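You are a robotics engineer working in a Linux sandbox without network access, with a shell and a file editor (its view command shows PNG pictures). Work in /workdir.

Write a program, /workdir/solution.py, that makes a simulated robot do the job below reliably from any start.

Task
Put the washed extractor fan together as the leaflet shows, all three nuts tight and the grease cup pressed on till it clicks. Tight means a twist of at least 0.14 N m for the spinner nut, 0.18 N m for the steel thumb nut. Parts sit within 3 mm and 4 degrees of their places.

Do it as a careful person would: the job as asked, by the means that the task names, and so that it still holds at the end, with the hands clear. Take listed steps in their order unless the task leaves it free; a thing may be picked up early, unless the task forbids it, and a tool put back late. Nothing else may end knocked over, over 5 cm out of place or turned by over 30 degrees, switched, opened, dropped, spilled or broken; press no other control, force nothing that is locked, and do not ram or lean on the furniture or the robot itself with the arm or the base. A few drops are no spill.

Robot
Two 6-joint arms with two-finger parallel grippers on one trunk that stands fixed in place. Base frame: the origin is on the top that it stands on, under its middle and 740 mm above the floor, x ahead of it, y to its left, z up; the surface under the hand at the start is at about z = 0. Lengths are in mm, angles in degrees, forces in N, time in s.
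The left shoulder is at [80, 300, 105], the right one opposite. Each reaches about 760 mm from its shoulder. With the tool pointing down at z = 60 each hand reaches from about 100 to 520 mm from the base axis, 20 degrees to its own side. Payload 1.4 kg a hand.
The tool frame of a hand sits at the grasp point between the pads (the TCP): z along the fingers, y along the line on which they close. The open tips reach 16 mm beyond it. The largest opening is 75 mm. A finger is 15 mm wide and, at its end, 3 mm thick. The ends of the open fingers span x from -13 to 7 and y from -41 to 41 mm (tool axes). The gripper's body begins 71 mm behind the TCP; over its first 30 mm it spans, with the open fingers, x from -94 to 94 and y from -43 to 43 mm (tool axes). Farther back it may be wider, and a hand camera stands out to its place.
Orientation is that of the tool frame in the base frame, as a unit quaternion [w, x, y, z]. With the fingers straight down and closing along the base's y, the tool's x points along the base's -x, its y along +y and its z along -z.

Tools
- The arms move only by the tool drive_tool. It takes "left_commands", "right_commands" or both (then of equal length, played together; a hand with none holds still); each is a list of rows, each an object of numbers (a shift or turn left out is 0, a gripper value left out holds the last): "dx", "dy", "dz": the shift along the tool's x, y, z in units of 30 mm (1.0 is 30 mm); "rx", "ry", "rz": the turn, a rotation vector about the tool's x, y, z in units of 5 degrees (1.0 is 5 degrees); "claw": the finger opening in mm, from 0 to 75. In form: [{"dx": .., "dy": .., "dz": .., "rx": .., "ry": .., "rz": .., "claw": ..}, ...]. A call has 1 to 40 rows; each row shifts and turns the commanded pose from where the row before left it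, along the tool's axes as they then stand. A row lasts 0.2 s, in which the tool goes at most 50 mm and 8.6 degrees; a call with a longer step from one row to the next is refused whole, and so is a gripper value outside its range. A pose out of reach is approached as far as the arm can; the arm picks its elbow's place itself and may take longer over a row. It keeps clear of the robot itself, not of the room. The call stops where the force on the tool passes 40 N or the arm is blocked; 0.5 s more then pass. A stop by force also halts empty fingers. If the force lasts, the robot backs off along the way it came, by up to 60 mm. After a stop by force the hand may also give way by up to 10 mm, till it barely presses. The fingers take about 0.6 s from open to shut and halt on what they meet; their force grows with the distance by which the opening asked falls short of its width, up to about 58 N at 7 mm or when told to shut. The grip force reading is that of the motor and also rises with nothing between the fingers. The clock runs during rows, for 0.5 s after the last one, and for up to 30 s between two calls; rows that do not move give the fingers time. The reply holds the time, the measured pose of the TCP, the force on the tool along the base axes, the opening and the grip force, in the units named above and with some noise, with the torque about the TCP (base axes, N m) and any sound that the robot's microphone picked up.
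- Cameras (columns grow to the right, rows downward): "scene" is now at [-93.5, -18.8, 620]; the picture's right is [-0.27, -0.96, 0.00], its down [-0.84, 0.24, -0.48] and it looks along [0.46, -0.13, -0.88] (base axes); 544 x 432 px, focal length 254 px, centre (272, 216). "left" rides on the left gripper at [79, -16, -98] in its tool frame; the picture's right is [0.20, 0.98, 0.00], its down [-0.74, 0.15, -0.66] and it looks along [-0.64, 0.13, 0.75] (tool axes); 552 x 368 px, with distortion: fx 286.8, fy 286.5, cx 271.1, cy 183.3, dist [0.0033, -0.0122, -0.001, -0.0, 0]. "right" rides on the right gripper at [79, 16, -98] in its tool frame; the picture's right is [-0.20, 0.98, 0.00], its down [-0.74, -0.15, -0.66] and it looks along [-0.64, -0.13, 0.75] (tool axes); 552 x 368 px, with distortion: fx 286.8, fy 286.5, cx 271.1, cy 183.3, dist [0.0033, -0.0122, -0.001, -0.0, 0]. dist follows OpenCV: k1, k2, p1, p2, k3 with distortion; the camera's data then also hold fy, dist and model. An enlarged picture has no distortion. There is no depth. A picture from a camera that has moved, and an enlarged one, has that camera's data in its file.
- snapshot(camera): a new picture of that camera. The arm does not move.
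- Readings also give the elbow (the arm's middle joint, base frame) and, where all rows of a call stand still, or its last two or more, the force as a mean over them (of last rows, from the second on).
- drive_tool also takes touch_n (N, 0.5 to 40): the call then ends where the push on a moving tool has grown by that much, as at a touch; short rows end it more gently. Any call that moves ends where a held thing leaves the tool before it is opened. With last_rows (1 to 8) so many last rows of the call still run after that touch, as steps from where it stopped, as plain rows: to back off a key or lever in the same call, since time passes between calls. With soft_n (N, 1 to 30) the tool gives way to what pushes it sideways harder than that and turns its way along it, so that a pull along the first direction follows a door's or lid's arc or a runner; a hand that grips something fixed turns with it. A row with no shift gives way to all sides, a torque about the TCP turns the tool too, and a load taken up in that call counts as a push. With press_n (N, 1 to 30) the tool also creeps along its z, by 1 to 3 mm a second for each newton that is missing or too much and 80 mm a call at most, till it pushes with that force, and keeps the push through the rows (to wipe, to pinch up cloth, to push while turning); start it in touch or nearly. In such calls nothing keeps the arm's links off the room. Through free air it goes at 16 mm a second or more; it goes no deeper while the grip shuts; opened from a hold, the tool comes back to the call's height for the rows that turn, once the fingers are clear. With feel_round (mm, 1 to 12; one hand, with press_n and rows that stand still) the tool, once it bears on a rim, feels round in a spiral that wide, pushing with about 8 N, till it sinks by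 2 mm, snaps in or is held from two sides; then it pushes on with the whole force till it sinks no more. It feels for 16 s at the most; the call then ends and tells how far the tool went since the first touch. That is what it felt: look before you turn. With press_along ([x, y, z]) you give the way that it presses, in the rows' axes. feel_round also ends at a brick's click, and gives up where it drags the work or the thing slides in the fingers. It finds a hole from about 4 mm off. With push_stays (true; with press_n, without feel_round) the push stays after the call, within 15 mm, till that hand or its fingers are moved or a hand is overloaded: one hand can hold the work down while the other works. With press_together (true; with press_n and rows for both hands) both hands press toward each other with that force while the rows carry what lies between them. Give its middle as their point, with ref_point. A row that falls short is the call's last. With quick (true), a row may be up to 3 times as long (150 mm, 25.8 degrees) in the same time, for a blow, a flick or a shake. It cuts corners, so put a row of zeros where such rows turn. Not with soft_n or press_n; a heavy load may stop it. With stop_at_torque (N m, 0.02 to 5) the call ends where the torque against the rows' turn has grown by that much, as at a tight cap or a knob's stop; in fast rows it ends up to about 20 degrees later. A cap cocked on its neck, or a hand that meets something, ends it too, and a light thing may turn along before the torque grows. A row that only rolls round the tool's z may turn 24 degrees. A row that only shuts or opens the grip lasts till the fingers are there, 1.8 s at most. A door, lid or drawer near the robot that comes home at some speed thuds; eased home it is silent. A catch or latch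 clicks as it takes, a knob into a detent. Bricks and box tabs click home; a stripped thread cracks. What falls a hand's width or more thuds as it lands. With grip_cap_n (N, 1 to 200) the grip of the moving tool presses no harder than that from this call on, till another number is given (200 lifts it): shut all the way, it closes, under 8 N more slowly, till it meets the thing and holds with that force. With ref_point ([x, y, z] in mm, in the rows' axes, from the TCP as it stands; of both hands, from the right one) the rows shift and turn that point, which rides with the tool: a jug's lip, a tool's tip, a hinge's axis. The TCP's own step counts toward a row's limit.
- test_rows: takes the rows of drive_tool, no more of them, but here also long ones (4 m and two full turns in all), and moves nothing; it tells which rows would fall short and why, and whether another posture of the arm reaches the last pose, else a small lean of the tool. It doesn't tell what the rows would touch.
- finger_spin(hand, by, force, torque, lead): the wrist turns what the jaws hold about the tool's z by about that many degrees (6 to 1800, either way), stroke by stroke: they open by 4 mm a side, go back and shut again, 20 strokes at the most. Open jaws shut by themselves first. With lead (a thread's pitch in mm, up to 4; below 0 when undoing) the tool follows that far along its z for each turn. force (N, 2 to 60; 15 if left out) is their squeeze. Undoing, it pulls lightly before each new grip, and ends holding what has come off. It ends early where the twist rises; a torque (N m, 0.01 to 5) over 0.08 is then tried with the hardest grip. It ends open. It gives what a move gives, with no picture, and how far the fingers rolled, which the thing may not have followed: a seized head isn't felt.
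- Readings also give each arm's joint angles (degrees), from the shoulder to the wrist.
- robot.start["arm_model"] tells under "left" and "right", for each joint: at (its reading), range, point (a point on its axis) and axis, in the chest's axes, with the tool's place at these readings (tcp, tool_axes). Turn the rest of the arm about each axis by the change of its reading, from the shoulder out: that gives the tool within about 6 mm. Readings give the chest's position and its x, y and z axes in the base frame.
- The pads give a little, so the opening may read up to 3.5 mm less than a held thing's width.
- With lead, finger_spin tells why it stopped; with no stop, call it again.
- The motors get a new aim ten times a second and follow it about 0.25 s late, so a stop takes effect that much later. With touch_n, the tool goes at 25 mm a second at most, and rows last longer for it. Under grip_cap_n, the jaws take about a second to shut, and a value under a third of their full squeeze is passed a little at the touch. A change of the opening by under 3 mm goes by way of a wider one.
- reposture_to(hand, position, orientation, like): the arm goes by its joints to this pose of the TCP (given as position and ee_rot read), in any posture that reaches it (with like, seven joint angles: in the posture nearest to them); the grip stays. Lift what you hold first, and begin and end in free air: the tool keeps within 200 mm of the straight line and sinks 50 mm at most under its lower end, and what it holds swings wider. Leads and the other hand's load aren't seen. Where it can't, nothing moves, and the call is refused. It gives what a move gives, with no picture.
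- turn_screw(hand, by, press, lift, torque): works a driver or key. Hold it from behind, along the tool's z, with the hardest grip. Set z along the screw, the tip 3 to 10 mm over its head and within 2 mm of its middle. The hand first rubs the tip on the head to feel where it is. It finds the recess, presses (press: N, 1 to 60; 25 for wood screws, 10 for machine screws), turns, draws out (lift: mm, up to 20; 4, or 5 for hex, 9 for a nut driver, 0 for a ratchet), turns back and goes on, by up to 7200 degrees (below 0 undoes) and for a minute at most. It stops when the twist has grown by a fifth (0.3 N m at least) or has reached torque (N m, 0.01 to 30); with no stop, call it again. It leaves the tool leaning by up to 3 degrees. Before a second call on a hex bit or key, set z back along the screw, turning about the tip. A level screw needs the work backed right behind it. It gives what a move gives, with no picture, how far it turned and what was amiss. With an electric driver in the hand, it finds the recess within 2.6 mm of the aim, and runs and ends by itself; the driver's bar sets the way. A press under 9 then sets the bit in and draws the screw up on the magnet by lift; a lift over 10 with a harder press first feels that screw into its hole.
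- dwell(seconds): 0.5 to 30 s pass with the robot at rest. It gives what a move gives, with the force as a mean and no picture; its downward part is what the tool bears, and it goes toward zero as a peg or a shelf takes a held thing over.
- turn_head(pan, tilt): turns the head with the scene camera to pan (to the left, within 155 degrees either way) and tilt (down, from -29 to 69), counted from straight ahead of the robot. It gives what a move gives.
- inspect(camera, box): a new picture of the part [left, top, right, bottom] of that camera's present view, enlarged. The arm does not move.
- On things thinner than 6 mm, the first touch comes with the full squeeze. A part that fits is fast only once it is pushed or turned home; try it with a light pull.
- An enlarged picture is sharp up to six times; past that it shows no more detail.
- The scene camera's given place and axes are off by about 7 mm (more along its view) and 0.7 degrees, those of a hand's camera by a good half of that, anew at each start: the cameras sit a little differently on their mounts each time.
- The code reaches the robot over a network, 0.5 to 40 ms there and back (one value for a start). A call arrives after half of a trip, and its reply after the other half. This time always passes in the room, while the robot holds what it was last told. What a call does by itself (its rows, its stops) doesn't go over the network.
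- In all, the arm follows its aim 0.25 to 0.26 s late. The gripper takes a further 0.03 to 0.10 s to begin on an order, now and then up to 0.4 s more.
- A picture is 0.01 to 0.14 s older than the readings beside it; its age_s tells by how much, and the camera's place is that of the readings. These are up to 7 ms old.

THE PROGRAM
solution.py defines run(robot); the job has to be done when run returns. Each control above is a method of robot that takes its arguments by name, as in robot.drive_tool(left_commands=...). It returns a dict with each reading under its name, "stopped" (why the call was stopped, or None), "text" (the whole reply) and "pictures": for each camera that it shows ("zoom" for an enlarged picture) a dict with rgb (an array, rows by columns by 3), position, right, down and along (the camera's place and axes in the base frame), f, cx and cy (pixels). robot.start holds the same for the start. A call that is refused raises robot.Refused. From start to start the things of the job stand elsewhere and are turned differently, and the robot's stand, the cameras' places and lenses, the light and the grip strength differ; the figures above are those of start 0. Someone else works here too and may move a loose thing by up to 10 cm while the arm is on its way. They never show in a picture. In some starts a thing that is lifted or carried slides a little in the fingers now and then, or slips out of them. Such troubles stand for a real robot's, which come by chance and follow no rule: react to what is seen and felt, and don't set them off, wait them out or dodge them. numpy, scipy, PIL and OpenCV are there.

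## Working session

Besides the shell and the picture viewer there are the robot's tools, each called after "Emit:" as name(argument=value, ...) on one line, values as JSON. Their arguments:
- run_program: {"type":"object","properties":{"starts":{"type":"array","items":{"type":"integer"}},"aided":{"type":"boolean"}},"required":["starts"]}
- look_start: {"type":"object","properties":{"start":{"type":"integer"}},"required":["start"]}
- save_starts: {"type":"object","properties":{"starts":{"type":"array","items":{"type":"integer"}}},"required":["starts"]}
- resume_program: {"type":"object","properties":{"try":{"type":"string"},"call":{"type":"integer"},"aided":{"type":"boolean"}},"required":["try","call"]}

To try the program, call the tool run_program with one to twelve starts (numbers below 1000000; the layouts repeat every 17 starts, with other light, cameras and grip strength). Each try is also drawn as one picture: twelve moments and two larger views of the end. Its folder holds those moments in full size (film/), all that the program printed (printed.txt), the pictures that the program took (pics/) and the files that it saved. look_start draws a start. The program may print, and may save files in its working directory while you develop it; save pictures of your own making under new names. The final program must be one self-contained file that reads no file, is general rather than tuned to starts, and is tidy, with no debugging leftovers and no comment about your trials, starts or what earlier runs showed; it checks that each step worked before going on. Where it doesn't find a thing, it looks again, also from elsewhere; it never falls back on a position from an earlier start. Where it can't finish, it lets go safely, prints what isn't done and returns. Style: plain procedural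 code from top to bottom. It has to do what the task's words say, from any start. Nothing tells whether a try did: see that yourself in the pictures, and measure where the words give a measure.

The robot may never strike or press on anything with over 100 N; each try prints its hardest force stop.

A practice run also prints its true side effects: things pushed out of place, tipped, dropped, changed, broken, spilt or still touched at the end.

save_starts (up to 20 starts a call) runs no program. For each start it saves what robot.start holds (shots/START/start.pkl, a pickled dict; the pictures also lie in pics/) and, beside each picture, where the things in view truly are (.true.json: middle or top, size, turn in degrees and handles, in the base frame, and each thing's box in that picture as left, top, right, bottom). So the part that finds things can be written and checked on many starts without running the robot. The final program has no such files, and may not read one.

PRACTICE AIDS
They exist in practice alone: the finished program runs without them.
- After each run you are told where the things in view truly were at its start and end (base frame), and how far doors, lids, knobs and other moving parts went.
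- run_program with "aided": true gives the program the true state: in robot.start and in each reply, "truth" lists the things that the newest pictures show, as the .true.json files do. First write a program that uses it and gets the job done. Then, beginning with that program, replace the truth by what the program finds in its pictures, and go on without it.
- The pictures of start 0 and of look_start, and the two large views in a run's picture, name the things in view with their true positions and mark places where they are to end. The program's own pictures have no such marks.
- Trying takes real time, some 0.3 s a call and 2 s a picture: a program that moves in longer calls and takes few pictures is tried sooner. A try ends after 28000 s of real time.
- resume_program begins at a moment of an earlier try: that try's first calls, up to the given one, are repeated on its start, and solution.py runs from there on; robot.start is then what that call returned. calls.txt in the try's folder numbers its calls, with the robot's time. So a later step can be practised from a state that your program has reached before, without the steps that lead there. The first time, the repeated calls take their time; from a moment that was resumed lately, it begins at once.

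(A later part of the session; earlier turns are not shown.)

Emit:
run_program(starts=[89,91,93,98,101,102,105,107,109,111,114,117], aided=true)

```text
start 89: the program ran to its end; ended at 1680 s after 1675 calls; force stops 0; side effects: hf nut is still touched; picture: runs/031_start89/film.png
truly, at the start (base frame, mm): fan motor plate middle [348.0, 58.0, 68.0], turned -90.0 degrees; shaft spacer middle [141.0, 12.0, 5.0], turned -167.0 degrees; fan wheel middle [226.0, 293.0, 24.0], turned 69.0 degrees; fan cowl middle [474.0, 492.0, 50.0], turned 143.0 degrees; wire guard middle [489.0, -267.0, 18.0], turned 172.0 degrees; spinner nut middle [158.0, -200.0, 10.0], turned 18.0 degrees; steel thumb nut middle [193.0, -33.0, 16.0], turned 163.0 degrees; steel thumb nut middle [219.0, -103.0, 16.0], turned -13.0 degrees; grease cup middle [457.0, 232.0, 24.0], turned -95.0 degrees; blue prep board middle [348.0, 58.0, 4.0], turned -90.0 degrees; fan leaflet middle [627.0, 59.0, 133.0], turned -90.0 degrees
truly, at the end (base frame, mm): fan motor plate middle [349.0, 59.0, 68.0], turned -90.0 degrees; fan wheel middle [353.0, 56.0, 70.0], turned -20.0 degrees; fan cowl middle [349.0, 58.0, 65.0], turned 82.0 degrees; wire guard middle [350.0, 58.0, 120.0], turned -90.0 degrees; spinner nut middle [349.0, 59.0, 97.0], turned -19.0 degrees; steel thumb nut middle [351.0, -40.0, 136.0], turned 43.0 degrees; steel thumb nut middle [219.0, -103.0, 16.0], turned -13.0 degrees; grease cup middle [457.0, 232.0, 24.0], turned -95.0 degrees; blue prep board middle [349.0, 59.0, 4.0], turned -90.0 degrees; fan leaflet middle [641.0, 62.0, 133.0], turned -87.0 degrees
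Mishap: injected drop.
Mishap: the spacer is not where it was.
Fitted: spacer.
Mishap: injected drop.
Fitted: wheel.
Mishap: injected drop.
Fitted: spinner.
Mishap: injected drop.
Fitted: cowl.
Mishap: injected drop.
Fitted: guard.
Mishap: injected drop.
Mishap: the thumb 1 does not go on.
Mishap: the thumb 1 does not go on.
Mishap: the thumb 1 does not go on.
Mishap: the thumb 1 does not go on.
Mishap: the thumb 1 does not go on.
CRASH

start 91: the program ran to its end; ended at 1487 s after 1230 calls; force stops 0; side effects: none; picture: runs/031_start91/film.png
truly, at the start (base frame, mm): fan motor plate middle [338.0, -188.0, 68.0], turned -90.0 degrees; shaft spacer middle [483.0, -275.0, 13.0], turned 25.0 degrees; fan wheel middle [360.0, 30.0, 24.0], turned -21.0 degrees; fan cowl middle [466.0, 248.0, 50.0], turned -141.0 degrees; wire guard middle [389.0, -540.0, 18.0], turned 104.0 degrees; spinner nut middle [194.0, -334.0, 18.0], turned 174.0 degrees; steel thumb nut middle [291.0, -374.0, 16.0], turned -60.0 degrees; steel thumb nut middle [66.0, -473.0, 8.0], turned 12.0 degrees; grease cup middle [182.0, -125.0, 24.0], turned -53.0 degrees; blue prep board middle [338.0, -188.0, 4.0], turned -90.0 degrees; fan leaflet middle [628.0, -170.0, 133.0], turned -92.0 degrees
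truly, at the end (base frame, mm): fan motor plate middle [338.0, -188.0, 68.0], turned -90.0 degrees; fan wheel middle [341.0, -191.0, 70.0], turned -42.0 degrees; fan cowl middle [339.0, -188.0, 65.0], turned 124.0 degrees; wire guard middle [338.0, -188.0, 120.0], turned 90.0 degrees; spinner nut middle [338.0, -188.0, 97.0], turned 124.0 degrees; steel thumb nut middle [338.0, -287.0, 123.0], turned 17.0 degrees; steel thumb nut middle [338.0, -89.0, 123.0], turned 42.0 degrees; grease cup middle [338.0, -188.0, 131.0], turned -109.0 degrees
Mishap: injected drop.
Fitted: spacer.
Mishap: injected drop.
Fitted: wheel.
Mishap: injected drop.
Fitted: spinner.
Mishap: stopped in row 10 (left hand): the held thing left the tool; the commanded pose is now the measured one.
Mishap: injected drop.
Fitted: cowl.
Mishap: injected drop.
Fitted: guard.
Mishap: injected drop.
Fitted: thumb 1.
Mishap: injected drop.
Fitted: thumb 2.
Mishap: injected drop.
Fitted: cup.
The fan is put together.

start 93: the program ran to its end; ended at 2988 s after 1279 calls; force stops 0; side effects: none; picture: runs/031_start93/film.png
truly, at the start (base frame, mm): fan motor plate middle [246.0, 70.0, 68.0], turned 167.0 degrees; shaft spacer middle [363.0, -86.0, 13.0], turned 17.0 degrees; fan wheel middle [227.0, 358.0, 24.0], turned 143.0 degrees; fan cowl middle [466.0, 465.0, 53.0], turned 23.0 degrees; wire guard middle [349.0, -258.0, 18.0], turned 83.0 degrees; spinner nut middle [437.0, 15.0, 18.0], turned 133.0 degrees; steel thumb nut middle [170.0, -120.0, 16.0], turned -169.0 degrees; steel thumb nut middle [174.0, -188.0, 16.0], turned 110.0 degrees; grease cup middle [386.0, 292.0, 24.0], turned 46.0 degrees; blue prep board middle [325.0, 93.0, 4.0], turned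 -91.0 degrees; fan leaflet middle [631.0, 42.0, 133.0], turned -89.0 degrees
truly, at the end (base frame, mm): fan motor plate middle [246.0, 71.0, 68.0], turned 167.0 degrees; fan wheel middle [250.0, 72.0, 70.0], turned 29.0 degrees; fan cowl middle [245.0, 71.0, 65.0], turned -65.0 degrees; wire guard middle [353.0, -38.0, 75.0], turned 136.0 degrees; spinner nut middle [246.0, 71.0, 97.0], turned -166.0 degrees; steel thumb nut middle [170.0, -120.0, 16.0], turned -169.0 degrees; steel thumb nut middle [174.0, -188.0, 16.0], turned 110.0 degrees; grease cup middle [386.0, 292.0, 24.0], turned 46.0 degrees; blue prep board middle [324.0, 93.0, 4.0], turned -91.0 degrees; fan leaflet middle [631.0, 42.0, 133.0], turned -89.0 degrees
Mishap: injected drop.
Fitted: spacer.
Mishap: injected drop.
Fitted: wheel.
Mishap: injected drop.
Fitted: spinner.
Mishap: injected drop.
Mishap: the cowl has left the fingers.
While backing off: stopped in row 1 (left hand): the held thing left the tool; the commanded pose is now the measured one.
Fitted: cowl.
Mishap: injected drop.
Mishap: the guard is not found.
Mishap: the guard is not found.
Mishap: the guard is not found.
CRASH

start 98: the program ran to its end; ended at 1646 s after 1411 calls; force stops 0; side effects: none; picture: runs/031_start98/film.png
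truly, at the start (base frame, mm): fan motor plate middle [344.0, -179.0, 68.0], turned -90.0 degrees; shaft spacer middle [175.0, -329.0, 10.0], turned 173.0 degrees; fan wheel middle [273.0, 39.0, 24.0], turned -90.0 degrees; fan cowl middle [440.0, 261.0, 51.0], turned -103.0 degrees; wire guard middle [402.0, -479.0, 18.0], turned -90.0 degrees; spinner nut middle [182.0, -602.0, 18.0], turned -73.0 degrees; steel thumb nut middle [126.0, -453.0, 8.0], turned -7.0 degrees; grease cup middle [194.0, -71.0, 24.0], turned -79.0 degrees; blue prep board middle [344.0, -179.0, 4.0], turned -90.0 degrees; fan leaflet middle [629.0, -132.0, 133.0], turned -90.0 degrees
truly, at the end (base frame, mm): fan motor plate middle [344.0, -179.0, 68.0], turned -90.0 degrees; fan wheel middle [341.0, -182.0, 70.0], turned -124.0 degrees; fan cowl middle [345.0, -179.0, 65.0], turned 176.0 degrees; wire guard middle [344.0, -178.0, 120.0], turned -90.0 degrees; spinner nut middle [344.0, -179.0, 97.0], turned -7.0 degrees; steel thumb nut middle [343.0, -278.0, 123.0], turned 45.0 degrees; steel thumb nut middle [344.0, -80.0, 123.0], turned 175.0 degrees; grease cup middle [344.0, -178.0, 131.0], turned -129.0 degrees
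Mishap: the left arm could not be calibrated.
Mishap: the spacer is not where it was.
Mishap: injected drop.
Fitted: spacer.
Mishap: injected drop.
Fitted: wheel.
Mishap: injected drop.
Fitted: spinner.
Mishap: injected drop.
Fitted: cowl.
Mishap: injected drop.
Fitted: guard.
Mishap: injected drop.
Fitted: thumb 1.
Mishap: injected drop.
Mishap: the thumb 2 does not sit right.
Fitted: thumb 2.
Mishap: injected drop.
Fitted: cup.
The fan is put together.

start 101: the program ran to its end; ended at 1616 s after 1347 calls; force stops 0; side effects: none; picture: runs/031_start101/film.png
truly, at the start (base frame, mm): fan motor plate middle [359.0, 126.0, 68.0], turned -73.0 degrees; shaft spacer middle [182.0, 258.0, 13.0], turned -76.0 degrees; fan wheel middle [205.0, 440.0, 24.0], turned 143.0 degrees; fan cowl middle [450.0, 499.0, 53.0], turned 28.0 degrees; wire guard middle [396.0, -157.0, 18.0], turned -90.0 degrees; spinner nut middle [227.0, -158.0, 18.0], turned -166.0 degrees; steel thumb nut middle [177.0, 84.0, 16.0], turned -135.0 degrees; steel thumb nut middle [269.0, -267.0, 16.0], turned -118.0 degrees; grease cup middle [386.0, 309.0, 24.0], turned -88.0 degrees; blue prep board middle [335.0, 143.0, 4.0], turned -90.0 degrees; fan leaflet middle [622.0, 98.0, 133.0], turned -89.0 degrees
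truly, at the end (base frame, mm): fan motor plate middle [360.0, 126.0, 68.0], turned -73.0 degrees; fan wheel middle [362.0, 129.0, 70.0], turned 60.0 degrees; fan cowl middle [360.0, 125.0, 65.0], turned -17.0 degrees; wire guard middle [360.0, 127.0, 120.0], turned -73.0 degrees; spinner nut middle [360.0, 126.0, 97.0], turned -111.0 degrees; steel thumb nut middle [389.0, 32.0, 123.0], turned 179.0 degrees; steel thumb nut middle [330.0, 221.0, 123.0], turned -97.0 degrees; grease cup middle [360.0, 127.0, 131.0], turned -162.0 degrees
Mishap: injected drop.
Fitted: spacer.
Mishap: injected drop.
Fitted: wheel.
Mishap: injected drop.
Fitted: spinner.
Mishap: injected drop.
Fitted: cowl.
Mishap: injected drop.
Fitted: guard.
Mishap: injected drop.
Fitted: thumb 1.
Mishap: injected drop.
Fitted: thumb 2.
Mishap: injected drop.
Fitted: cup.
The fan is put together.

start 102: the program ran to its end; ended at 1429 s after 1194 calls; force stops 0; side effects: none; picture: runs/031_start102/film.png
truly, at the start (base frame, mm): fan motor plate middle [253.0, -139.0, 68.0], turned 16.0 degrees; shaft spacer middle [96.0, -488.0, 5.0], turned 136.0 degrees; fan wheel middle [180.0, 127.0, 24.0], turned 88.0 degrees; fan cowl middle [434.0, 204.0, 53.0], turned -112.0 degrees; wire guard middle [348.0, -438.0, 18.0], turned -90.0 degrees; spinner nut middle [176.0, -495.0, 18.0], turned 157.0 degrees; steel thumb nut middle [10.0, -494.0, 8.0], turned 10.0 degrees; steel thumb nut middle [230.0, -523.0, 16.0], turned 17.0 degrees; grease cup middle [250.0, 250.0, 24.0], turned -53.0 degrees; fan leaflet middle [573.0, -193.0, 133.0], turned -88.0 degrees; blue prep board middle [288.0, -138.0, 4.0], turned -90.0 degrees
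truly, at the end (base frame, mm): fan motor plate middle [253.0, -139.0, 68.0], turned 16.0 degrees; fan wheel middle [256.0, -141.0, 70.0], turned -14.0 degrees; fan cowl middle [253.0, -140.0, 65.0], turned -172.0 degrees; wire guard middle [253.0, -138.0, 120.0], turned 15.0 degrees; steel thumb nut middle [157.0, -166.0, 123.0], turned 56.0 degrees; steel thumb nut middle [348.0, -112.0, 123.0], turned 28.0 degrees; grease cup middle [253.0, -138.0, 131.0], turned -121.0 degrees
Mishap: injected drop.
Fitted: spacer.
Mishap: injected drop.
Fitted: wheel.
Mishap: injected drop.
Fitted: spinner.
Mishap: injected drop.
Fitted: cowl.
Mishap: injected drop.
Fitted: guard.
Mishap: injected drop.
Fitted: thumb 1.
Mishap: injected drop.
Fitted: thumb 2.
Mishap: injected drop.
Fitted: cup.
The fan is put together.

start 105: the program ran to its end; ended at 857 s after 626 calls; force stops 0; side effects: none; picture: runs/031_start105/film.png
truly, at the start (base frame, mm): fan motor plate middle [225.0, 101.0, 66.0], turned 167.0 degrees; shaft spacer middle [390.0, 174.0, 13.0], turned -90.0 degrees; fan wheel middle [226.0, 335.0, 24.0], turned 81.0 degrees; fan cowl middle [325.0, 524.0, 53.0], turned -167.0 degrees; wire guard middle [445.0, -262.0, 18.0], turned -59.0 degrees; spinner nut middle [200.0, -133.0, 18.0], turned 29.0 degrees; steel thumb nut middle [416.0, 60.0, 16.0], turned 43.0 degrees; steel thumb nut middle [124.0, -160.0, 8.0], turned 88.0 degrees; grease cup middle [496.0, 370.0, 24.0], turned -80.0 degrees; blue prep board middle [338.0, 112.0, 4.0], turned -90.0 degrees; fan leaflet middle [623.0, 112.0, 133.0], turned -90.0 degrees
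truly, at the end (base frame, mm): fan motor plate middle [225.0, 101.0, 66.0], turned 167.0 degrees; shaft spacer middle [226.0, 101.0, 47.0], turned -43.0 degrees; fan wheel middle [228.0, 105.0, 68.0], turned 60.0 degrees; fan cowl middle [325.0, 524.0, 53.0], turned -167.0 degrees; wire guard middle [445.0, -262.0, 18.0], turned -59.0 degrees; spinner nut middle [172.0, 67.0, 30.0], turned 154.0 degrees; steel thumb nut middle [416.0, 60.0, 16.0], turned 43.0 degrees; steel thumb nut middle [124.0, -160.0, 8.0], turned 88.0 degrees; grease cup middle [496.0, 370.0, 24.0], turned -80.0 degrees; blue prep board middle [338.0, 112.0, 4.0], turned -90.0 degrees
Mishap: injected drop.
Fitted: spacer.
Mishap: injected drop.
Fitted: wheel.
Mishap: injected drop.
Mishap: the spinner is not where it was.
Mishap: the spinner is not where it was.
Mishap: the spinner is not found.
Mishap: the spinner is not where it was.
CRASH

start 107: the program ran to its end; ended at 1374 s after 843 calls; force stops 0; side effects: none; picture: runs/031_start107/film.png
truly, at the start (base frame, mm): fan motor plate middle [302.0, 271.0, 68.0], turned 92.0 degrees; shaft spacer middle [168.0, 225.0, 13.0], turned -55.0 degrees; fan wheel middle [174.0, 512.0, 24.0], turned 54.0 degrees; fan cowl middle [458.0, 616.0, 53.0], turned 119.0 degrees; wire guard middle [419.0, -95.0, 18.0], turned 90.0 degrees; spinner nut middle [439.0, 225.0, 18.0], turned 17.0 degrees; steel thumb nut middle [288.0, -157.0, 16.0], turned -94.0 degrees; steel thumb nut middle [173.0, 96.0, 16.0], turned -120.0 degrees; grease cup middle [332.0, 444.0, 24.0], turned -161.0 degrees; blue prep board middle [322.0, 255.0, 4.0], turned -87.0 degrees; fan leaflet middle [623.0, 227.0, 133.0], turned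 -88.0 degrees; orange t-shirt middle [284.0, -642.0, 10.0], its own corners (two of the hem, then the upper outer ends) [[492.0, -809.0, 2.0], [489.0, -501.0, 14.0], [261.0, -527.0, 12.0], [259.0, -774.0, 4.0]], the middle of its top edge [83.0, -627.0, 13.0], 63% lying open
truly, at the end (base frame, mm): fan motor plate middle [296.0, 275.0, 68.0], turned 88.0 degrees; shaft spacer middle [297.0, 275.0, 49.0], turned 93.0 degrees; fan wheel middle [286.0, 409.0, 68.0], turned 7.0 degrees; fan cowl middle [458.0, 616.0, 53.0], turned 119.0 degrees; wire guard middle [419.0, -95.0, 18.0], turned 90.0 degrees; spinner nut middle [439.0, 225.0, 18.0], turned 17.0 degrees; steel thumb nut middle [288.0, -157.0, 16.0], turned -94.0 degrees; steel thumb nut middle [173.0, 96.0, 16.0], turned -120.0 degrees; grease cup middle [350.0, 444.0, 24.0], turned -159.0 degrees; blue prep board middle [322.0, 255.0, 4.0], turned -87.0 degrees; fan leaflet middle [623.0, 227.0, 133.0], turned -88.0 degrees
Mishap: injected drop.
Mishap: the spacer is not held as it should be.
Fitted: spacer.
Mishap: injected drop.
Mishap: the wheel is not found.
Mishap: the wheel is not found.
Mishap: the wheel is not found.
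CRASH

start 109: the program ran to its end; ended at 1504 s after 1271 calls; force stops 0; side effects: none; picture: runs/031_start109/film.png
truly, at the start (base frame, mm): fan motor plate middle [369.0, 79.0, 68.0], turned -5.0 degrees; shaft spacer middle [172.0, -20.0, 13.0], turned 112.0 degrees; fan wheel middle [217.0, 318.0, 24.0], turned -35.0 degrees; fan cowl middle [440.0, 505.0, 52.0], turned -91.0 degrees; wire guard middle [433.0, -267.0, 18.0], turned -80.0 degrees; spinner nut middle [420.0, -102.0, 18.0], turned -75.0 degrees; steel thumb nut middle [163.0, 83.0, 16.0], turned 19.0 degrees; steel thumb nut middle [279.0, -241.0, 16.0], turned -38.0 degrees; grease cup middle [442.0, 344.0, 24.0], turned -157.0 degrees; blue prep board middle [321.0, 109.0, 4.0], turned -90.0 degrees; fan leaflet middle [627.0, 123.0, 133.0], turned -87.0 degrees
truly, at the end (base frame, mm): fan motor plate middle [369.0, 80.0, 68.0], turned -5.0 degrees; fan wheel middle [371.0, 76.0, 70.0], turned -56.0 degrees; fan cowl middle [370.0, 80.0, 65.0], turned -165.0 degrees; wire guard middle [370.0, 80.0, 120.0], turned -5.0 degrees; spinner nut middle [369.0, 80.0, 97.0], turned -81.0 degrees; steel thumb nut middle [467.0, 72.0, 123.0], turned 36.0 degrees; steel thumb nut middle [270.0, 88.0, 123.0], turned 0.0 degrees; grease cup middle [370.0, 80.0, 131.0], turned -119.0 degrees
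Mishap: injected drop.
Fitted: spacer.
Mishap: injected drop.
Fitted: wheel.
Mishap: injected drop.
Fitted: spinner.
Mishap: injected drop.
Fitted: cowl.
Mishap: injected drop.
Fitted: guard.
Mishap: injected drop.
Fitted: thumb 1.
Mishap: injected drop.
Fitted: thumb 2.
Mishap: injected drop.
Fitted: cup.
The fan is put together.

start 111: the program ran to its end; ended at 1534 s after 1270 calls; force stops 0; side effects: none; picture: runs/031_start111/film.png
truly, at the start (base frame, mm): fan motor plate middle [386.0, 228.0, 68.0], turned -174.0 degrees; shaft spacer middle [129.0, 71.0, 5.0], turned 117.0 degrees; fan wheel middle [171.0, 452.0, 23.0], turned 171.0 degrees; fan cowl middle [502.0, 593.0, 51.0], turned -127.0 degrees; wire guard middle [418.0, -131.0, 18.0], turned -16.0 degrees; spinner nut middle [144.0, 186.0, 10.0], turned -15.0 degrees; steel thumb nut middle [223.0, -46.0, 16.0], turned -32.0 degrees; steel thumb nut middle [217.0, -121.0, 16.0], turned -46.0 degrees; grease cup middle [467.0, 425.0, 24.0], turned 13.0 degrees; blue prep board middle [338.0, 212.0, 4.0], turned -90.0 degrees; fan leaflet middle [630.0, 236.0, 133.0], turned -89.0 degrees; orange t-shirt middle [284.0, -642.0, 10.0], its own corners (two of the hem, then the upper outer ends) [[492.0, -809.0, 2.0], [489.0, -501.0, 14.0], [261.0, -527.0, 12.0], [259.0, -774.0, 4.0]], the middle of its top edge [83.0, -627.0, 13.0], 63% lying open
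truly, at the end (base frame, mm): fan motor plate middle [386.0, 228.0, 68.0], turned -174.0 degrees; fan wheel middle [386.0, 233.0, 70.0], turned 100.0 degrees; fan cowl middle [387.0, 228.0, 65.0], turned -142.0 degrees; wire guard middle [386.0, 229.0, 120.0], turned 6.0 degrees; spinner nut middle [386.0, 228.0, 97.0], turned -61.0 degrees; steel thumb nut middle [484.0, 238.0, 123.0], turned -9.0 degrees; steel thumb nut middle [287.0, 218.0, 123.0], turned -4.0 degrees; grease cup middle [386.0, 229.0, 131.0], turned 7.0 degrees
Mishap: injected drop.
Fitted: spacer.
Mishap: injected drop.
Fitted: wheel.
Mishap: injected drop.
Fitted: spinner.
Mishap: injected drop.
Fitted: cowl.
Mishap: injected drop.
Fitted: guard.
Mishap: injected drop.
Fitted: thumb 1.
Mishap: injected drop.
Fitted: thumb 2.
Mishap: injected drop.
Fitted: cup.
The fan is put together.

start 114: the program ran to its end; ended at 1375 s after 1501 calls; force stops 0; side effects: hf cowl is still touched; picture: runs/031_start114/film.png
truly, at the start (base frame, mm): fan motor plate middle [274.0, 200.0, 68.0], turned 20.0 degrees; shaft spacer middle [188.0, -96.0, 13.0], turned 2.0 degrees; fan wheel middle [174.0, 483.0, 24.0], turned -135.0 degrees; fan cowl middle [415.0, 525.0, 53.0], turned 97.0 degrees; wire guard middle [410.0, -196.0, 18.0], turned -7.0 degrees; spinner nut middle [179.0, -163.0, 18.0], turned -114.0 degrees; steel thumb nut middle [261.0, -224.0, 16.0], turned 102.0 degrees; steel thumb nut middle [288.0, -59.0, 16.0], turned -47.0 degrees; grease cup middle [408.0, 375.0, 24.0], turned 3.0 degrees; blue prep board middle [325.0, 201.0, 4.0], turned -89.0 degrees; fan leaflet middle [619.0, 168.0, 133.0], turned -91.0 degrees; orange t-shirt middle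 [284.0, -642.0, 10.0], its own corners (two of the hem, then the upper outer ends) [[492.0, -809.0, 2.0], [489.0, -501.0, 14.0], [261.0, -527.0, 12.0], [259.0, -774.0, 4.0]], the middle of its top edge [83.0, -627.0, 13.0], 63% lying open
truly, at the end (base frame, mm): fan motor plate middle [275.0, 201.0, 68.0], turned 20.0 degrees; fan wheel middle [273.0, 204.0, 70.0], turned 124.0 degrees; fan cowl middle [276.0, 201.0, 66.0], turned 37.0 degrees; wire guard middle [410.0, -196.0, 18.0], turned -7.0 degrees; spinner nut middle [275.0, 201.0, 97.0], turned -33.0 degrees; steel thumb nut middle [261.0, -224.0, 16.0], turned 102.0 degrees; steel thumb nut middle [289.0, -59.0, 16.0], turned -47.0 degrees; grease cup middle [407.0, 375.0, 24.0], turned 3.0 degrees; blue prep board middle [325.0, 201.0, 4.0], turned -89.0 degrees; fan leaflet middle [619.0, 168.0, 133.0], turned -91.0 degrees
Mishap: injected drop.
Fitted: spacer.
Mishap: injected drop.
Fitted: wheel.
Mishap: injected drop.
Fitted: spinner.
Mishap: injected drop.
Mishap: the cowl does not go on.
Mishap: the cowl does not go on.
Mishap: the cowl does not go on.
Mishap: the cowl does not go on.
Mishap: the cowl does not go on.
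CRASH

start 117: the program ran to its end; ended at 1131 s after 692 calls; force stops 0; side effects: none; picture: runs/031_start117/film.png
truly, at the start (base frame, mm): fan motor plate middle [338.0, 112.0, 68.0], turned -90.0 degrees; shaft spacer middle [143.0, 98.0, 5.0], turned -7.0 degrees; fan wheel middle [280.0, 327.0, 24.0], turned -90.0 degrees; fan cowl middle [499.0, 488.0, 52.0], turned -94.0 degrees; wire guard middle [382.0, -271.0, 18.0], turned -72.0 degrees; spinner nut middle [414.0, -61.0, 18.0], turned 13.0 degrees; steel thumb nut middle [169.0, -229.0, 11.0], turned 155.0 degrees; steel thumb nut middle [161.0, 42.0, 11.0], turned 90.0 degrees; grease cup middle [451.0, 320.0, 24.0], turned 174.0 degrees; blue prep board middle [338.0, 112.0, 4.0], turned -90.0 degrees; fan leaflet middle [614.0, 102.0, 133.0], turned -90.0 degrees
truly, at the end (base frame, mm): fan motor plate middle [338.0, 112.0, 68.0], turned -90.0 degrees; shaft spacer middle [338.0, 112.0, 49.0], turned 28.0 degrees; fan wheel middle [374.0, 245.0, 67.0], turned -154.0 degrees; fan cowl middle [499.0, 488.0, 52.0], turned -94.0 degrees; wire guard middle [382.0, -271.0, 18.0], turned -72.0 degrees; spinner nut middle [414.0, -61.0, 18.0], turned 13.0 degrees; steel thumb nut middle [169.0, -229.0, 11.0], turned 155.0 degrees; steel thumb nut middle [161.0, 42.0, 11.0], turned 90.0 degrees; grease cup middle [451.0, 320.0, 24.0], turned 174.0 degrees; blue prep board middle [338.0, 112.0, 4.0], turned -90.0 degrees; fan leaflet middle [614.0, 102.0, 133.0], turned -90.0 degrees
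Mishap: injected drop.
Fitted: spacer.
Mishap: the wheel is not where it was.
Mishap: injected drop.
Mishap: the wheel is not found.
Mishap: the wheel is not found.
CRASH
```

```bash
cd /workdir && ls src tools dev && wc -l src/*.py
```

```text
dev:
ba.py
cal2.pkl
d1.py
d2.py
d3.py
d4.py
d5.py
d6.py
d7.py
devtools.py
devutil.py
drops.py
e.py
e1.py
e2.py
hp.py
kin.py
lib.py
models0.py
old
p1.py
p2.py
p3.py
plan_all.py
poses1.pkl
poses2.pkl
s1.py
s2.py
s3.py
s4.py
s5.py
s6.py
s7.py
src_bak1
src_bak2
src_bak3
src_bak4
src_bak5
t.py
t1.py
t10.py
t11.py
t12.py
t13.py
t14.py
t15.py
t16.py
t17.py
t2.py
t3.py
t4.py
t5.py
t6.py
t7.py
t8.py
t9.py
vis0.py

src:
10_geom.py
20_models.py
30_vision.py
40_motion.py
50_calib.py
55_rest.py
60_survey.py
70_handle.py
80_fit.py
90_run.py
build.sh
dbg.py
x_drop.py
x_full.py
x_nut.py
x_res.py
x_short.py
x_t6.py

tools:
lg.sh
mont.py
seats.py
strokes.py
sub.py
sum.sh
tights.py
   182 src/10_geom.py
   124 src/20_models.py
   250 src/30_vision.py
   335 src/40_motion.py
    92 src/50_calib.py
   160 src/55_rest.py
   259 src/60_survey.py
   249 src/70_handle.py
   260 src/80_fit.py
    91 src/90_run.py
    90 src/dbg.py
    21 src/x_drop.py
     6 src/x_full.py
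    12 src/x_nut.py
    10 src/x_res.py
     6 src/x_short.py
    23 src/x_t6.py
  2170 total
```

```bash
cd /workdir && cat src/80_fit.py src/90_run.py
```

```text
# ---------------------------------------------------------------- fitting the parts

ORDER = ('spacer', 'wheel', 'spinner', 'cowl', 'guard', 'thumb 1', 'thumb 2', 'cup')
NUTS = ('spinner', 'thumb')
PITCH = 1.0
LIGHT_GRIP = 28  # N
TIGHT = 0.42  # N m, well over what the nuts must have, since the joints' friction shows in the reading


def on_seat(hand, name):
    """The pose of a part, held or not, in the frame of its seat."""
    return inv(seat_of(name)) @ (tool_now(hand) @ S['grip'][hand] if S['held'][hand] == name else S['at'][name])


def measure(hand, name, reach=3.0):
    """Fits the tool, and a part that is held over the plate or sits on it, to the views of two cameras.

    Tells whether the part was seen."""
    if follow_plate() > 5:
        raise RuntimeError('the plate has moved')
    held, plate, tool, pad = S['held'][hand] == name, S['at']['plate'], tool_now(hand), shift(z=10)
    part = seat_of(name) @ on_seat(hand, name)
    near = np.vstack([apply(part, hull(name)), apply(seat_of(name) @ shift(z=max(0, ENTRY[kind(name)] - 20)), hull(name))])
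    pictures = [photo(hand, near, 12), photo(hand, apply(plate, hull('plate')), 10), photo('scene', near, 30)]
    tool_at = lambda x: tool @ step(x[:6])
    part_at = lambda x: tool_at(x) @ pad @ step(x[6:]) @ inv(tool @ pad) @ part if held else part @ step(x[6:])
    layers, others = [], []
    for p in pictures:
        eye = (lambda x: inv(S['scene'])) if p['camera'] == 'scene' else (lambda x: inv(tool_at(x) @ S['mount'][hand]))
        layers += [(p, shape_of(name), lambda x, eye=eye: eye(x) @ part_at(x)), (p, SHAPES['plate'], lambda x, eye=eye: eye(x) @ plate)]
        others += scenery(p, ['plate', name])
    spread = [1.5, 0.5, 1.5, 2, 3, 2] if held else [1.5, 1.5, 3, 2, 2, 2]
    x, marks = align(layers + others, [1.2, 1.2, 1.2, 0.25, 0.25, 0.25, *spread], reach, rounds=9)
    dbg('measure', name, x, [m[:2] for m in marks[:6]]); dbg_draw('measure' + name, layers + others, x)  #DBG
    if sum(found * share for found, share, _ in marks[0:6:2]) <= 0.5 * sum(share for _, share, _ in marks[0:6:2]):
        return False
    S['errors'][hand][6:9] += apply(tool_at(x), FINGER_TIP) - apply(tool, FINGER_TIP)
    if held:
        S['grip'][hand] = inv(tool_now(hand)) @ part_at(x)
    else:
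        S['at'][name] = part_at(x)
    dbg_state(hand, name)  #DBG
    return True


def offer(hand, name):
    """Brings the held part over its seat; gives the pose, in the plate's frame, in which it is to go on."""
    for _ in range(2):
        easy, tool = best_offer(hand, name, S['grip'][hand])
        if easy < 0:
            raise RuntimeError('the %s cannot be fitted as it is held' % name)
        before = S['grip'][hand]
        hover(hand, tool, ENTRY[kind(name)] + 24)
        check_hold(hand)
        if norm(turn_of(inv(before) @ S['grip'][hand])) < 3:
            break
    return inv(S['at']['plate']) @ tool @ before


def put_on(hand, name):
    """Lines the held part up over its seat and lowers it as far as it goes by itself."""
    entry, stop, seat = ENTRY[kind(name)], STOP.get(kind(name), 0.0), offer(hand, name)
    over = lambda rise, x=0, y=0: S['at']['plate'] @ shift(x, y, rise) @ seat @ inv(S['grip'][hand])
    holes = lambda: apply(S['grip'][hand], [(x, 0, 0) for x in POSTS] if name == 'guard' else [(0, 0, 0)])
    height = lambda: on_seat(hand, name)[2, 3]
    glide(hand, over(entry + 10), 6)
    demand(measure(hand, name, 5), 'the %s is not seen over its seat' % name)
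    if name == 'cowl':
        settle(hand, over(entry + 8), holes(), 2)
        glide(hand, over(16), 5)
        entry = 5
    for x, y, _ in [(0, 0, 0), (0, 0, 0), *ring(1.3, 0, 5)]:
        glide(hand, over(entry + 5), 4)
        settle(hand, over(entry + 4), holes(), 1.2)
        demand(measure(hand, name), 'the %s is not seen over its seat' % name)
        settle(hand, over(entry + 2.2, x, y), holes(), 0.45)
        dbg_state(hand, name)  #DBG
        dip(hand, height() - max(entry - 5, stop))
        dbg_state(hand, name)  #DBG
        glide(hand, over(max(entry - 8, stop - 1)), 2)
        dbg_state(hand, name)  #DBG
        if height() < max(entry - 8, stop) + 3.5:
            lower_till_it_rests(hand, over(stop), 4)
            dbg_state(hand, name)  #DBG
            if height() < stop + 2:
                return
    raise RuntimeError('the %s does not go on' % name)


def nut_hold(name, grip, turn, rise):
    return seat_of(name) @ pose(rz(turn), (0, 0, rise)) @ inv(grip)


def widest_stroke(name, rise):
    """The hand and hold that can turn a nut farthest, and the turns at which that stroke begins and ends."""
    best = (0,)
    for rank, hand in enumerate(nearest_hands(seat_of(name)[:3, 3])):
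        for lean in range(0, 36, 5):
            grip = shift(z=1) @ grasp_of(name, lean)
            good = [ease(hand, nut_hold(name, grip, turn, 0), name, 6, rise) > 0 for turn in range(0, 360, 5)]
            for first in range(72):
                count = next((k for k in range(41) if not good[(first + k) % 72]), 41)
                if count > 6 and count * (1 - lean / 120) * 0.8 ** rank > best[0]:
                    best = (count * (1 - lean / 120) * 0.8 ** rank, hand, grip, 5 * (first + count - 1), 5 * first)
    if not best[0]:
        raise RuntimeError('there is no room to turn the %s' % name)
    return best[1:]


def twist_of(hand):
    return S['read'][hand + '_wrist_torque'][2]


def swing_round(hand, name, T, turn, rise=0.0, **options):
    """Carries the tool from pose T round a nut's axis."""
    seat = seat_of(name)
    way = [joints_for(hand, seat @ pose(rz(t * turn), (0, 0, t * rise)) @ inv(seat) @ T)
           for t in np.linspace(0, 1, int(abs(turn) / 5) + 2)[1:]]
    return follow(hand, way, **options)


def tighten(hand, name, room):
    """Turns the gripped nut on by small steps; True once it bears the full twist, or nearly that while the fingers slip round it."""
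    first, turn, twists = tool_now(hand), 0.0, [0.15] * 12
    while turn < room and max(twists[-5:]) > 0.1:
        turn += float(np.clip((TIGHT + 0.15 - twists[-1]) / 0.16, 0.7, 3.5))
        if not follow(hand, [joints_for(hand, seat_of(name) @ pose(rz(-turn)) @ inv(seat_of(name)) @ first)], rest=3, stop_at_torque=1.0):
            break
        twists.append(twist_of(hand))
        dbg('   tighten', turn, 0, twist_of(hand), S['read'][hand + '_wrist_force'], opening(hand), S['read'][hand + '_grasp_force'], dbg_nut(hand, name))  #DBG
        if min(twists[-2:]) > TIGHT or np.mean(twists[-12:]) > 0.75 * TIGHT:
            return True
    return False


def screw_down(name):
    """Turns a nut that sits on its thread down, stroke by stroke with a light grip, and tightens it."""
    hand, grip, start, end = widest_stroke(name, STOP[kind(name)] + 1)
    dbg('strokes', hand, start, end, tilt_of(grip, -UP))  #DBG
    half_way = (start + end) / 2
    turn_now = lambda: half_way + wrap(heading((inv(seat_of(name)) @ tool_now(hand) @ grip)[:3, 0]) - half_way)
    hover(hand, nut_hold(name, grip, half_way, 0), 34, wide_for(name, 8))
    if not sits(hand, name, STOP[kind(name)]):
        S['fitted'].remove(name)
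        raise RuntimeError('the %s has come off its thread' % name)
    rise = float(np.clip(on_seat(hand, name)[2, 3], 0, STOP[kind(name)] + 1))
    glide(hand, nut_hold(name, grip, half_way, rise), 5)
    stiff, drift = False, np.zeros(3)
    for stroke in range(int((rise / PITCH + 2) * 360 / (start - end)) + 3):
        goal = nut_hold(name, grip, start, rise)
        swing_back = [joints_for(hand, shift(*-drift * t) @ nut_hold(name, grip, turn_now() * (1 - t) + start * t, rise + 8 * t * (1 - t)))
                      for t in np.linspace(0, 1, 30)[1:]]
        follow(hand, swing_back, spin=16)
        drift = np.clip(drift + 0.6 * (apply(tool_now(hand), FINGER_TIP) - apply(goal, FINGER_TIP)), -4, 4)
        settle(hand, goal, within=1.2, tries=3)
        set_claw(hand, 0, 200 if stiff else LIGHT_GRIP)
        if not grips(hand, name):
            raise RuntimeError('the fingers missed the %s' % name)
        tight = stiff and tighten(hand, name, start - end)
        if not tight:
            if stiff:
                set_claw(hand, 0, LIGHT_GRIP)
            before = turn_now()
            sink = min(PITCH * (before - end) / 360, rise)
            ran = swing_round(hand, name, tool_now(hand), end - before, -sink, spin=10, push=1.5 if stroke < 3 else 0.5, stop_at_torque=0.12)
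            stiff, rise = not ran or twist_of(hand) > 0.17, max(rise - PITCH * (before - turn_now()) / 360, 0)
        dbg('stroke', stroke, rise, turn_now(), stiff, apply(inv(nut_hold(name, grip, turn_now(), rise) @ grip) @ tool_now(hand) @ grip, [0, 0, 0]), S['read'][hand + '_wrist_force'], twist_of(hand), opening(hand), drift, dbg_nut(hand, name))  #DBG
        lean_on(hand, 0, stop_at_torque=5)
        set_claw(hand, wide_for(name, 7))
        if tight:
            S['at'][name] = seat_of(name)
            lift(hand, 28)
            return hand
    raise RuntimeError('the %s does not get tight' % name)


def press_home(hand):
    """Presses the held cup down, harder and harder, till it clicks."""
    for force in range(6, 37, 3):
        if S['clicked']:
            return
        lean_on(hand, strain(hand, S['q'][hand], middle('cup', S['grip'][hand]), -force), pace=4, rest=2)
        dbg('press', force); dbg_state(hand, 'cup')  #DBG
    if not S['clicked']:
        raise RuntimeError('the cup does not click')


def sits(hand, name, rise=0.0):
    """Whether a part is seen on its seat, or at most so far over it."""
    seen, T = measure(hand, name, 5), on_seat(hand, name)
    return seen and norm(T[:2, 3]) < 2.6 and T[2, 3] < rise + 3.3 and tilt_of(T) < 3.5 + rise / 2


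def clear_way(name):
    """Moves the nearest thing that may keep the hands from a part; if that was fitted, it goes back on once the part is out."""
    centre = middle(name, S['at'][name])[None]
    distance = lambda other: gap(centre, skip=[rest for rest in S['at'] if rest != other], ground=False)
    fast = [other for other in S['fitted'] if other != S['fitted'][-1] or kind(other) in NUTS]
    for other in sorted((other for other in BY_SIZE if other in S['at'] and other not in (name, *fast)), key=distance):
        if other in S['fitted'] and distance(other) < 40:
            S['fitted'].remove(other)
            demand(move_nearer(other, 0), 'the %s cannot be taken off' % other)
            locate(name)
            moved = move_nearer(name, 0)
            fit(other)
            return moved
        if other not in S['fitted'] and distance(other) < 60 and move_nearer(other, 0):
            return True
    return False


def fetch(name):
    """Gets a part into a hand that can fit it and gives that hand, or None if the part has slid into its place already."""
    for hand, other in S['held'].items():
        if other:
            put_down(hand, free_spots(other, hand, tool_now(hand)[:3, 3]))
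    for count in range(6):
        place, plans = locate(name), [(0, None, None)]
        for rank, hand in enumerate(nearest_hands(seat_of(name)[:3, 3])):
            if tilt_of(place) < 15 and plans[-1][0] < 2.4:
                easy, tool = plan_grasp(hand, name, place)
                plans.append((easy * 0.85 ** (rank + failures(hand, place)), hand, tool))
        easy, hand, tool = max(plans, key=lambda plan: plan[0])
        dbg('plan', name, hand, easy, tool)  #DBG
        if hand and name != 'cup' and norm(on_seat(hand, name)[:3, 3]) < 15:
            hover(hand, tool, 45, wide_for(name, 9))
            if sits(hand, name, STOP.get(kind(name), 0.0)):
                return None
        elif easy < (1.9 if count < 2 else 0.01) and move_nearer(name, 1.3 * easy):
            continue
        if hand:
            pick(hand, name, tool)
            return hand
        if not clear_way(name):
            break
    raise RuntimeError('no hand can take the %s' % name)


def fit(name):
    """Puts a part in its place and makes it fast."""
    if name not in S['fitted']:
        for earlier in ORDER[len(S['fitted']):ORDER.index(name)]:
            fit(earlier)
        hand = next((hand for hand in SIDE if S['held'][hand] == name), None) or fetch(name)
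        dbg_save('fetched ' + name)  #DBG
        if hand:
            put_on(hand, name)
            dbg_save('on ' + name)  #DBG
            if name == 'cup':
                press_home(hand)
            let_go(hand, tool_now(hand) @ S['grip'][hand])
            if not (S['clicked'] if name == 'cup' else sits(hand, name, STOP.get(kind(name), 0.0))):
                raise RuntimeError('the %s does not sit right' % name)
        S['fitted'].append(name)
        dbg_save('placed ' + name)  #DBG
    if kind(name) in NUTS and not sits(screw_down(name), name):
        raise RuntimeError('the %s is tight but not down' % name)
    dbg_save('done ' + name)  #DBG


# ---------------------------------------------------------------- the whole job

def begin(robot):
    S.clear()
    S.update({'robot': robot, 'start': robot.start, 'chance': np.random.default_rng(0), 'hands': [],
              'q': {}, 'play': {}, 'aim': dict.fromkeys(SIDE), 'parked': dict.fromkeys(SIDE, False),
              'errors': {hand: np.zeros(18) for hand in SIDE}, 'mount': dict(CAMERA_MOUNT),
              'at': {}, 'held': dict.fromkeys(SIDE), 'grip': {}, 'fitted': [], 'clicked': False,
              'scene view': {}, 'hand view': {}, 'earlier': (None, None), 'not there': [], 'failed grasps': []})
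    take_readings(robot.start)


def look_round():
    """Takes the arms out of the way and finds the board, the plate, the leaflet and the parts."""
    for hand in SIDE:
        if not S['parked'][hand]:
            lift(hand, 130, 25)
            follow(hand, [READY, PARKED[hand]], 40)
            S['parked'][hand] = True
    if 'plate' not in S['at']:
        act('turn_head', pan=float(S['chance'].uniform(-15, 15)) if 'scene' in S else 0.0, tilt=60)
        S.pop('scene', None)
    survey(*ORDER)


def back_off(hand, keep):
    """Gets a hand clear after a mishap. A part that is still well held is kept, or else put down."""
    name = S['held'][hand]
    if name and (not grips(hand, name) or S['clicked']):
        place = seat_of(name) @ on_seat(hand, name)
        if norm(on_seat(hand, name)[:2, 3]) < 8:
            S['at'][name] = seat_of(name) @ pose(rz(heading((inv(seat_of(name)) @ place)[:3, 0])), (0, 0, STOP.get(kind(name), 0)))
        S['fitted'] += [name] * S['clicked']
        name = S['held'][hand] = None
    lean_on(hand, 0, pace=8)
    if not name:
        set_claw(hand, max(opening(hand), 4) + 10)
        return lift(hand, 35)
    lift(hand, way_out(name, tool_now(hand) @ S['grip'][hand]))
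    if not keep:
        put_down(hand, free_spots(name, hand, tool_now(hand)[:3, 3]))


def set_down_here(hand):
    """Lowers the held part straight down till something bears it, and lets go."""
    T, grip = tool_now(hand), S['grip'][hand]
    points = apply(T @ grip, hull(S['held'][hand]))
    drop = next(drop for drop in itertools.count() if gap(points - drop * UP) < 1)
    lower_till_it_rests(hand, shift(z=-drop) @ T, 9)
    let_go(hand, tool_now(hand) @ grip)


def recover(keep):
    for hand in SIDE:
        for attempt in range(0 if S['parked'][hand] or 'plate' not in S['at'] else 4):
            try:
                if attempt == 3 and S['held'][hand] and not keep:
                    set_down_here(hand)
                else:
                    back_off(hand, keep)
                break
            except Exception as trouble:
                print('While backing off: %s.' % trouble)
                dbg('TROUBLE backing off', trouble)  #DBG


def persist(tries, action, *arguments):
    """Does a step, and again after each mishap; tells whether it came off."""
    for attempt in range(tries):
        try:
            action(*arguments)
            return True
        except Exception as trouble:
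            print('Mishap: %s.' % trouble)
            dbg_trouble(trouble)  #DBG
            recover(keep=attempt % 2 == 0 and attempt < tries - 1)
    return False


def run(robot):
    begin(robot)
    to_do = list(ORDER)
    if persist(4, look_round):
        for hand in SIDE:
            persist(3, calibrate, hand)
        dbg_save('calibrated')  #DBG
        while to_do and S['hands'] and persist(10, fit, to_do[0]):
            print('Fitted: %s.' % to_do.pop(0))
        for hand in SIDE:
            persist(3, park, hand)
    print('Not done: %s.' % ', '.join(to_do) if to_do else 'The fan is put together.')
```

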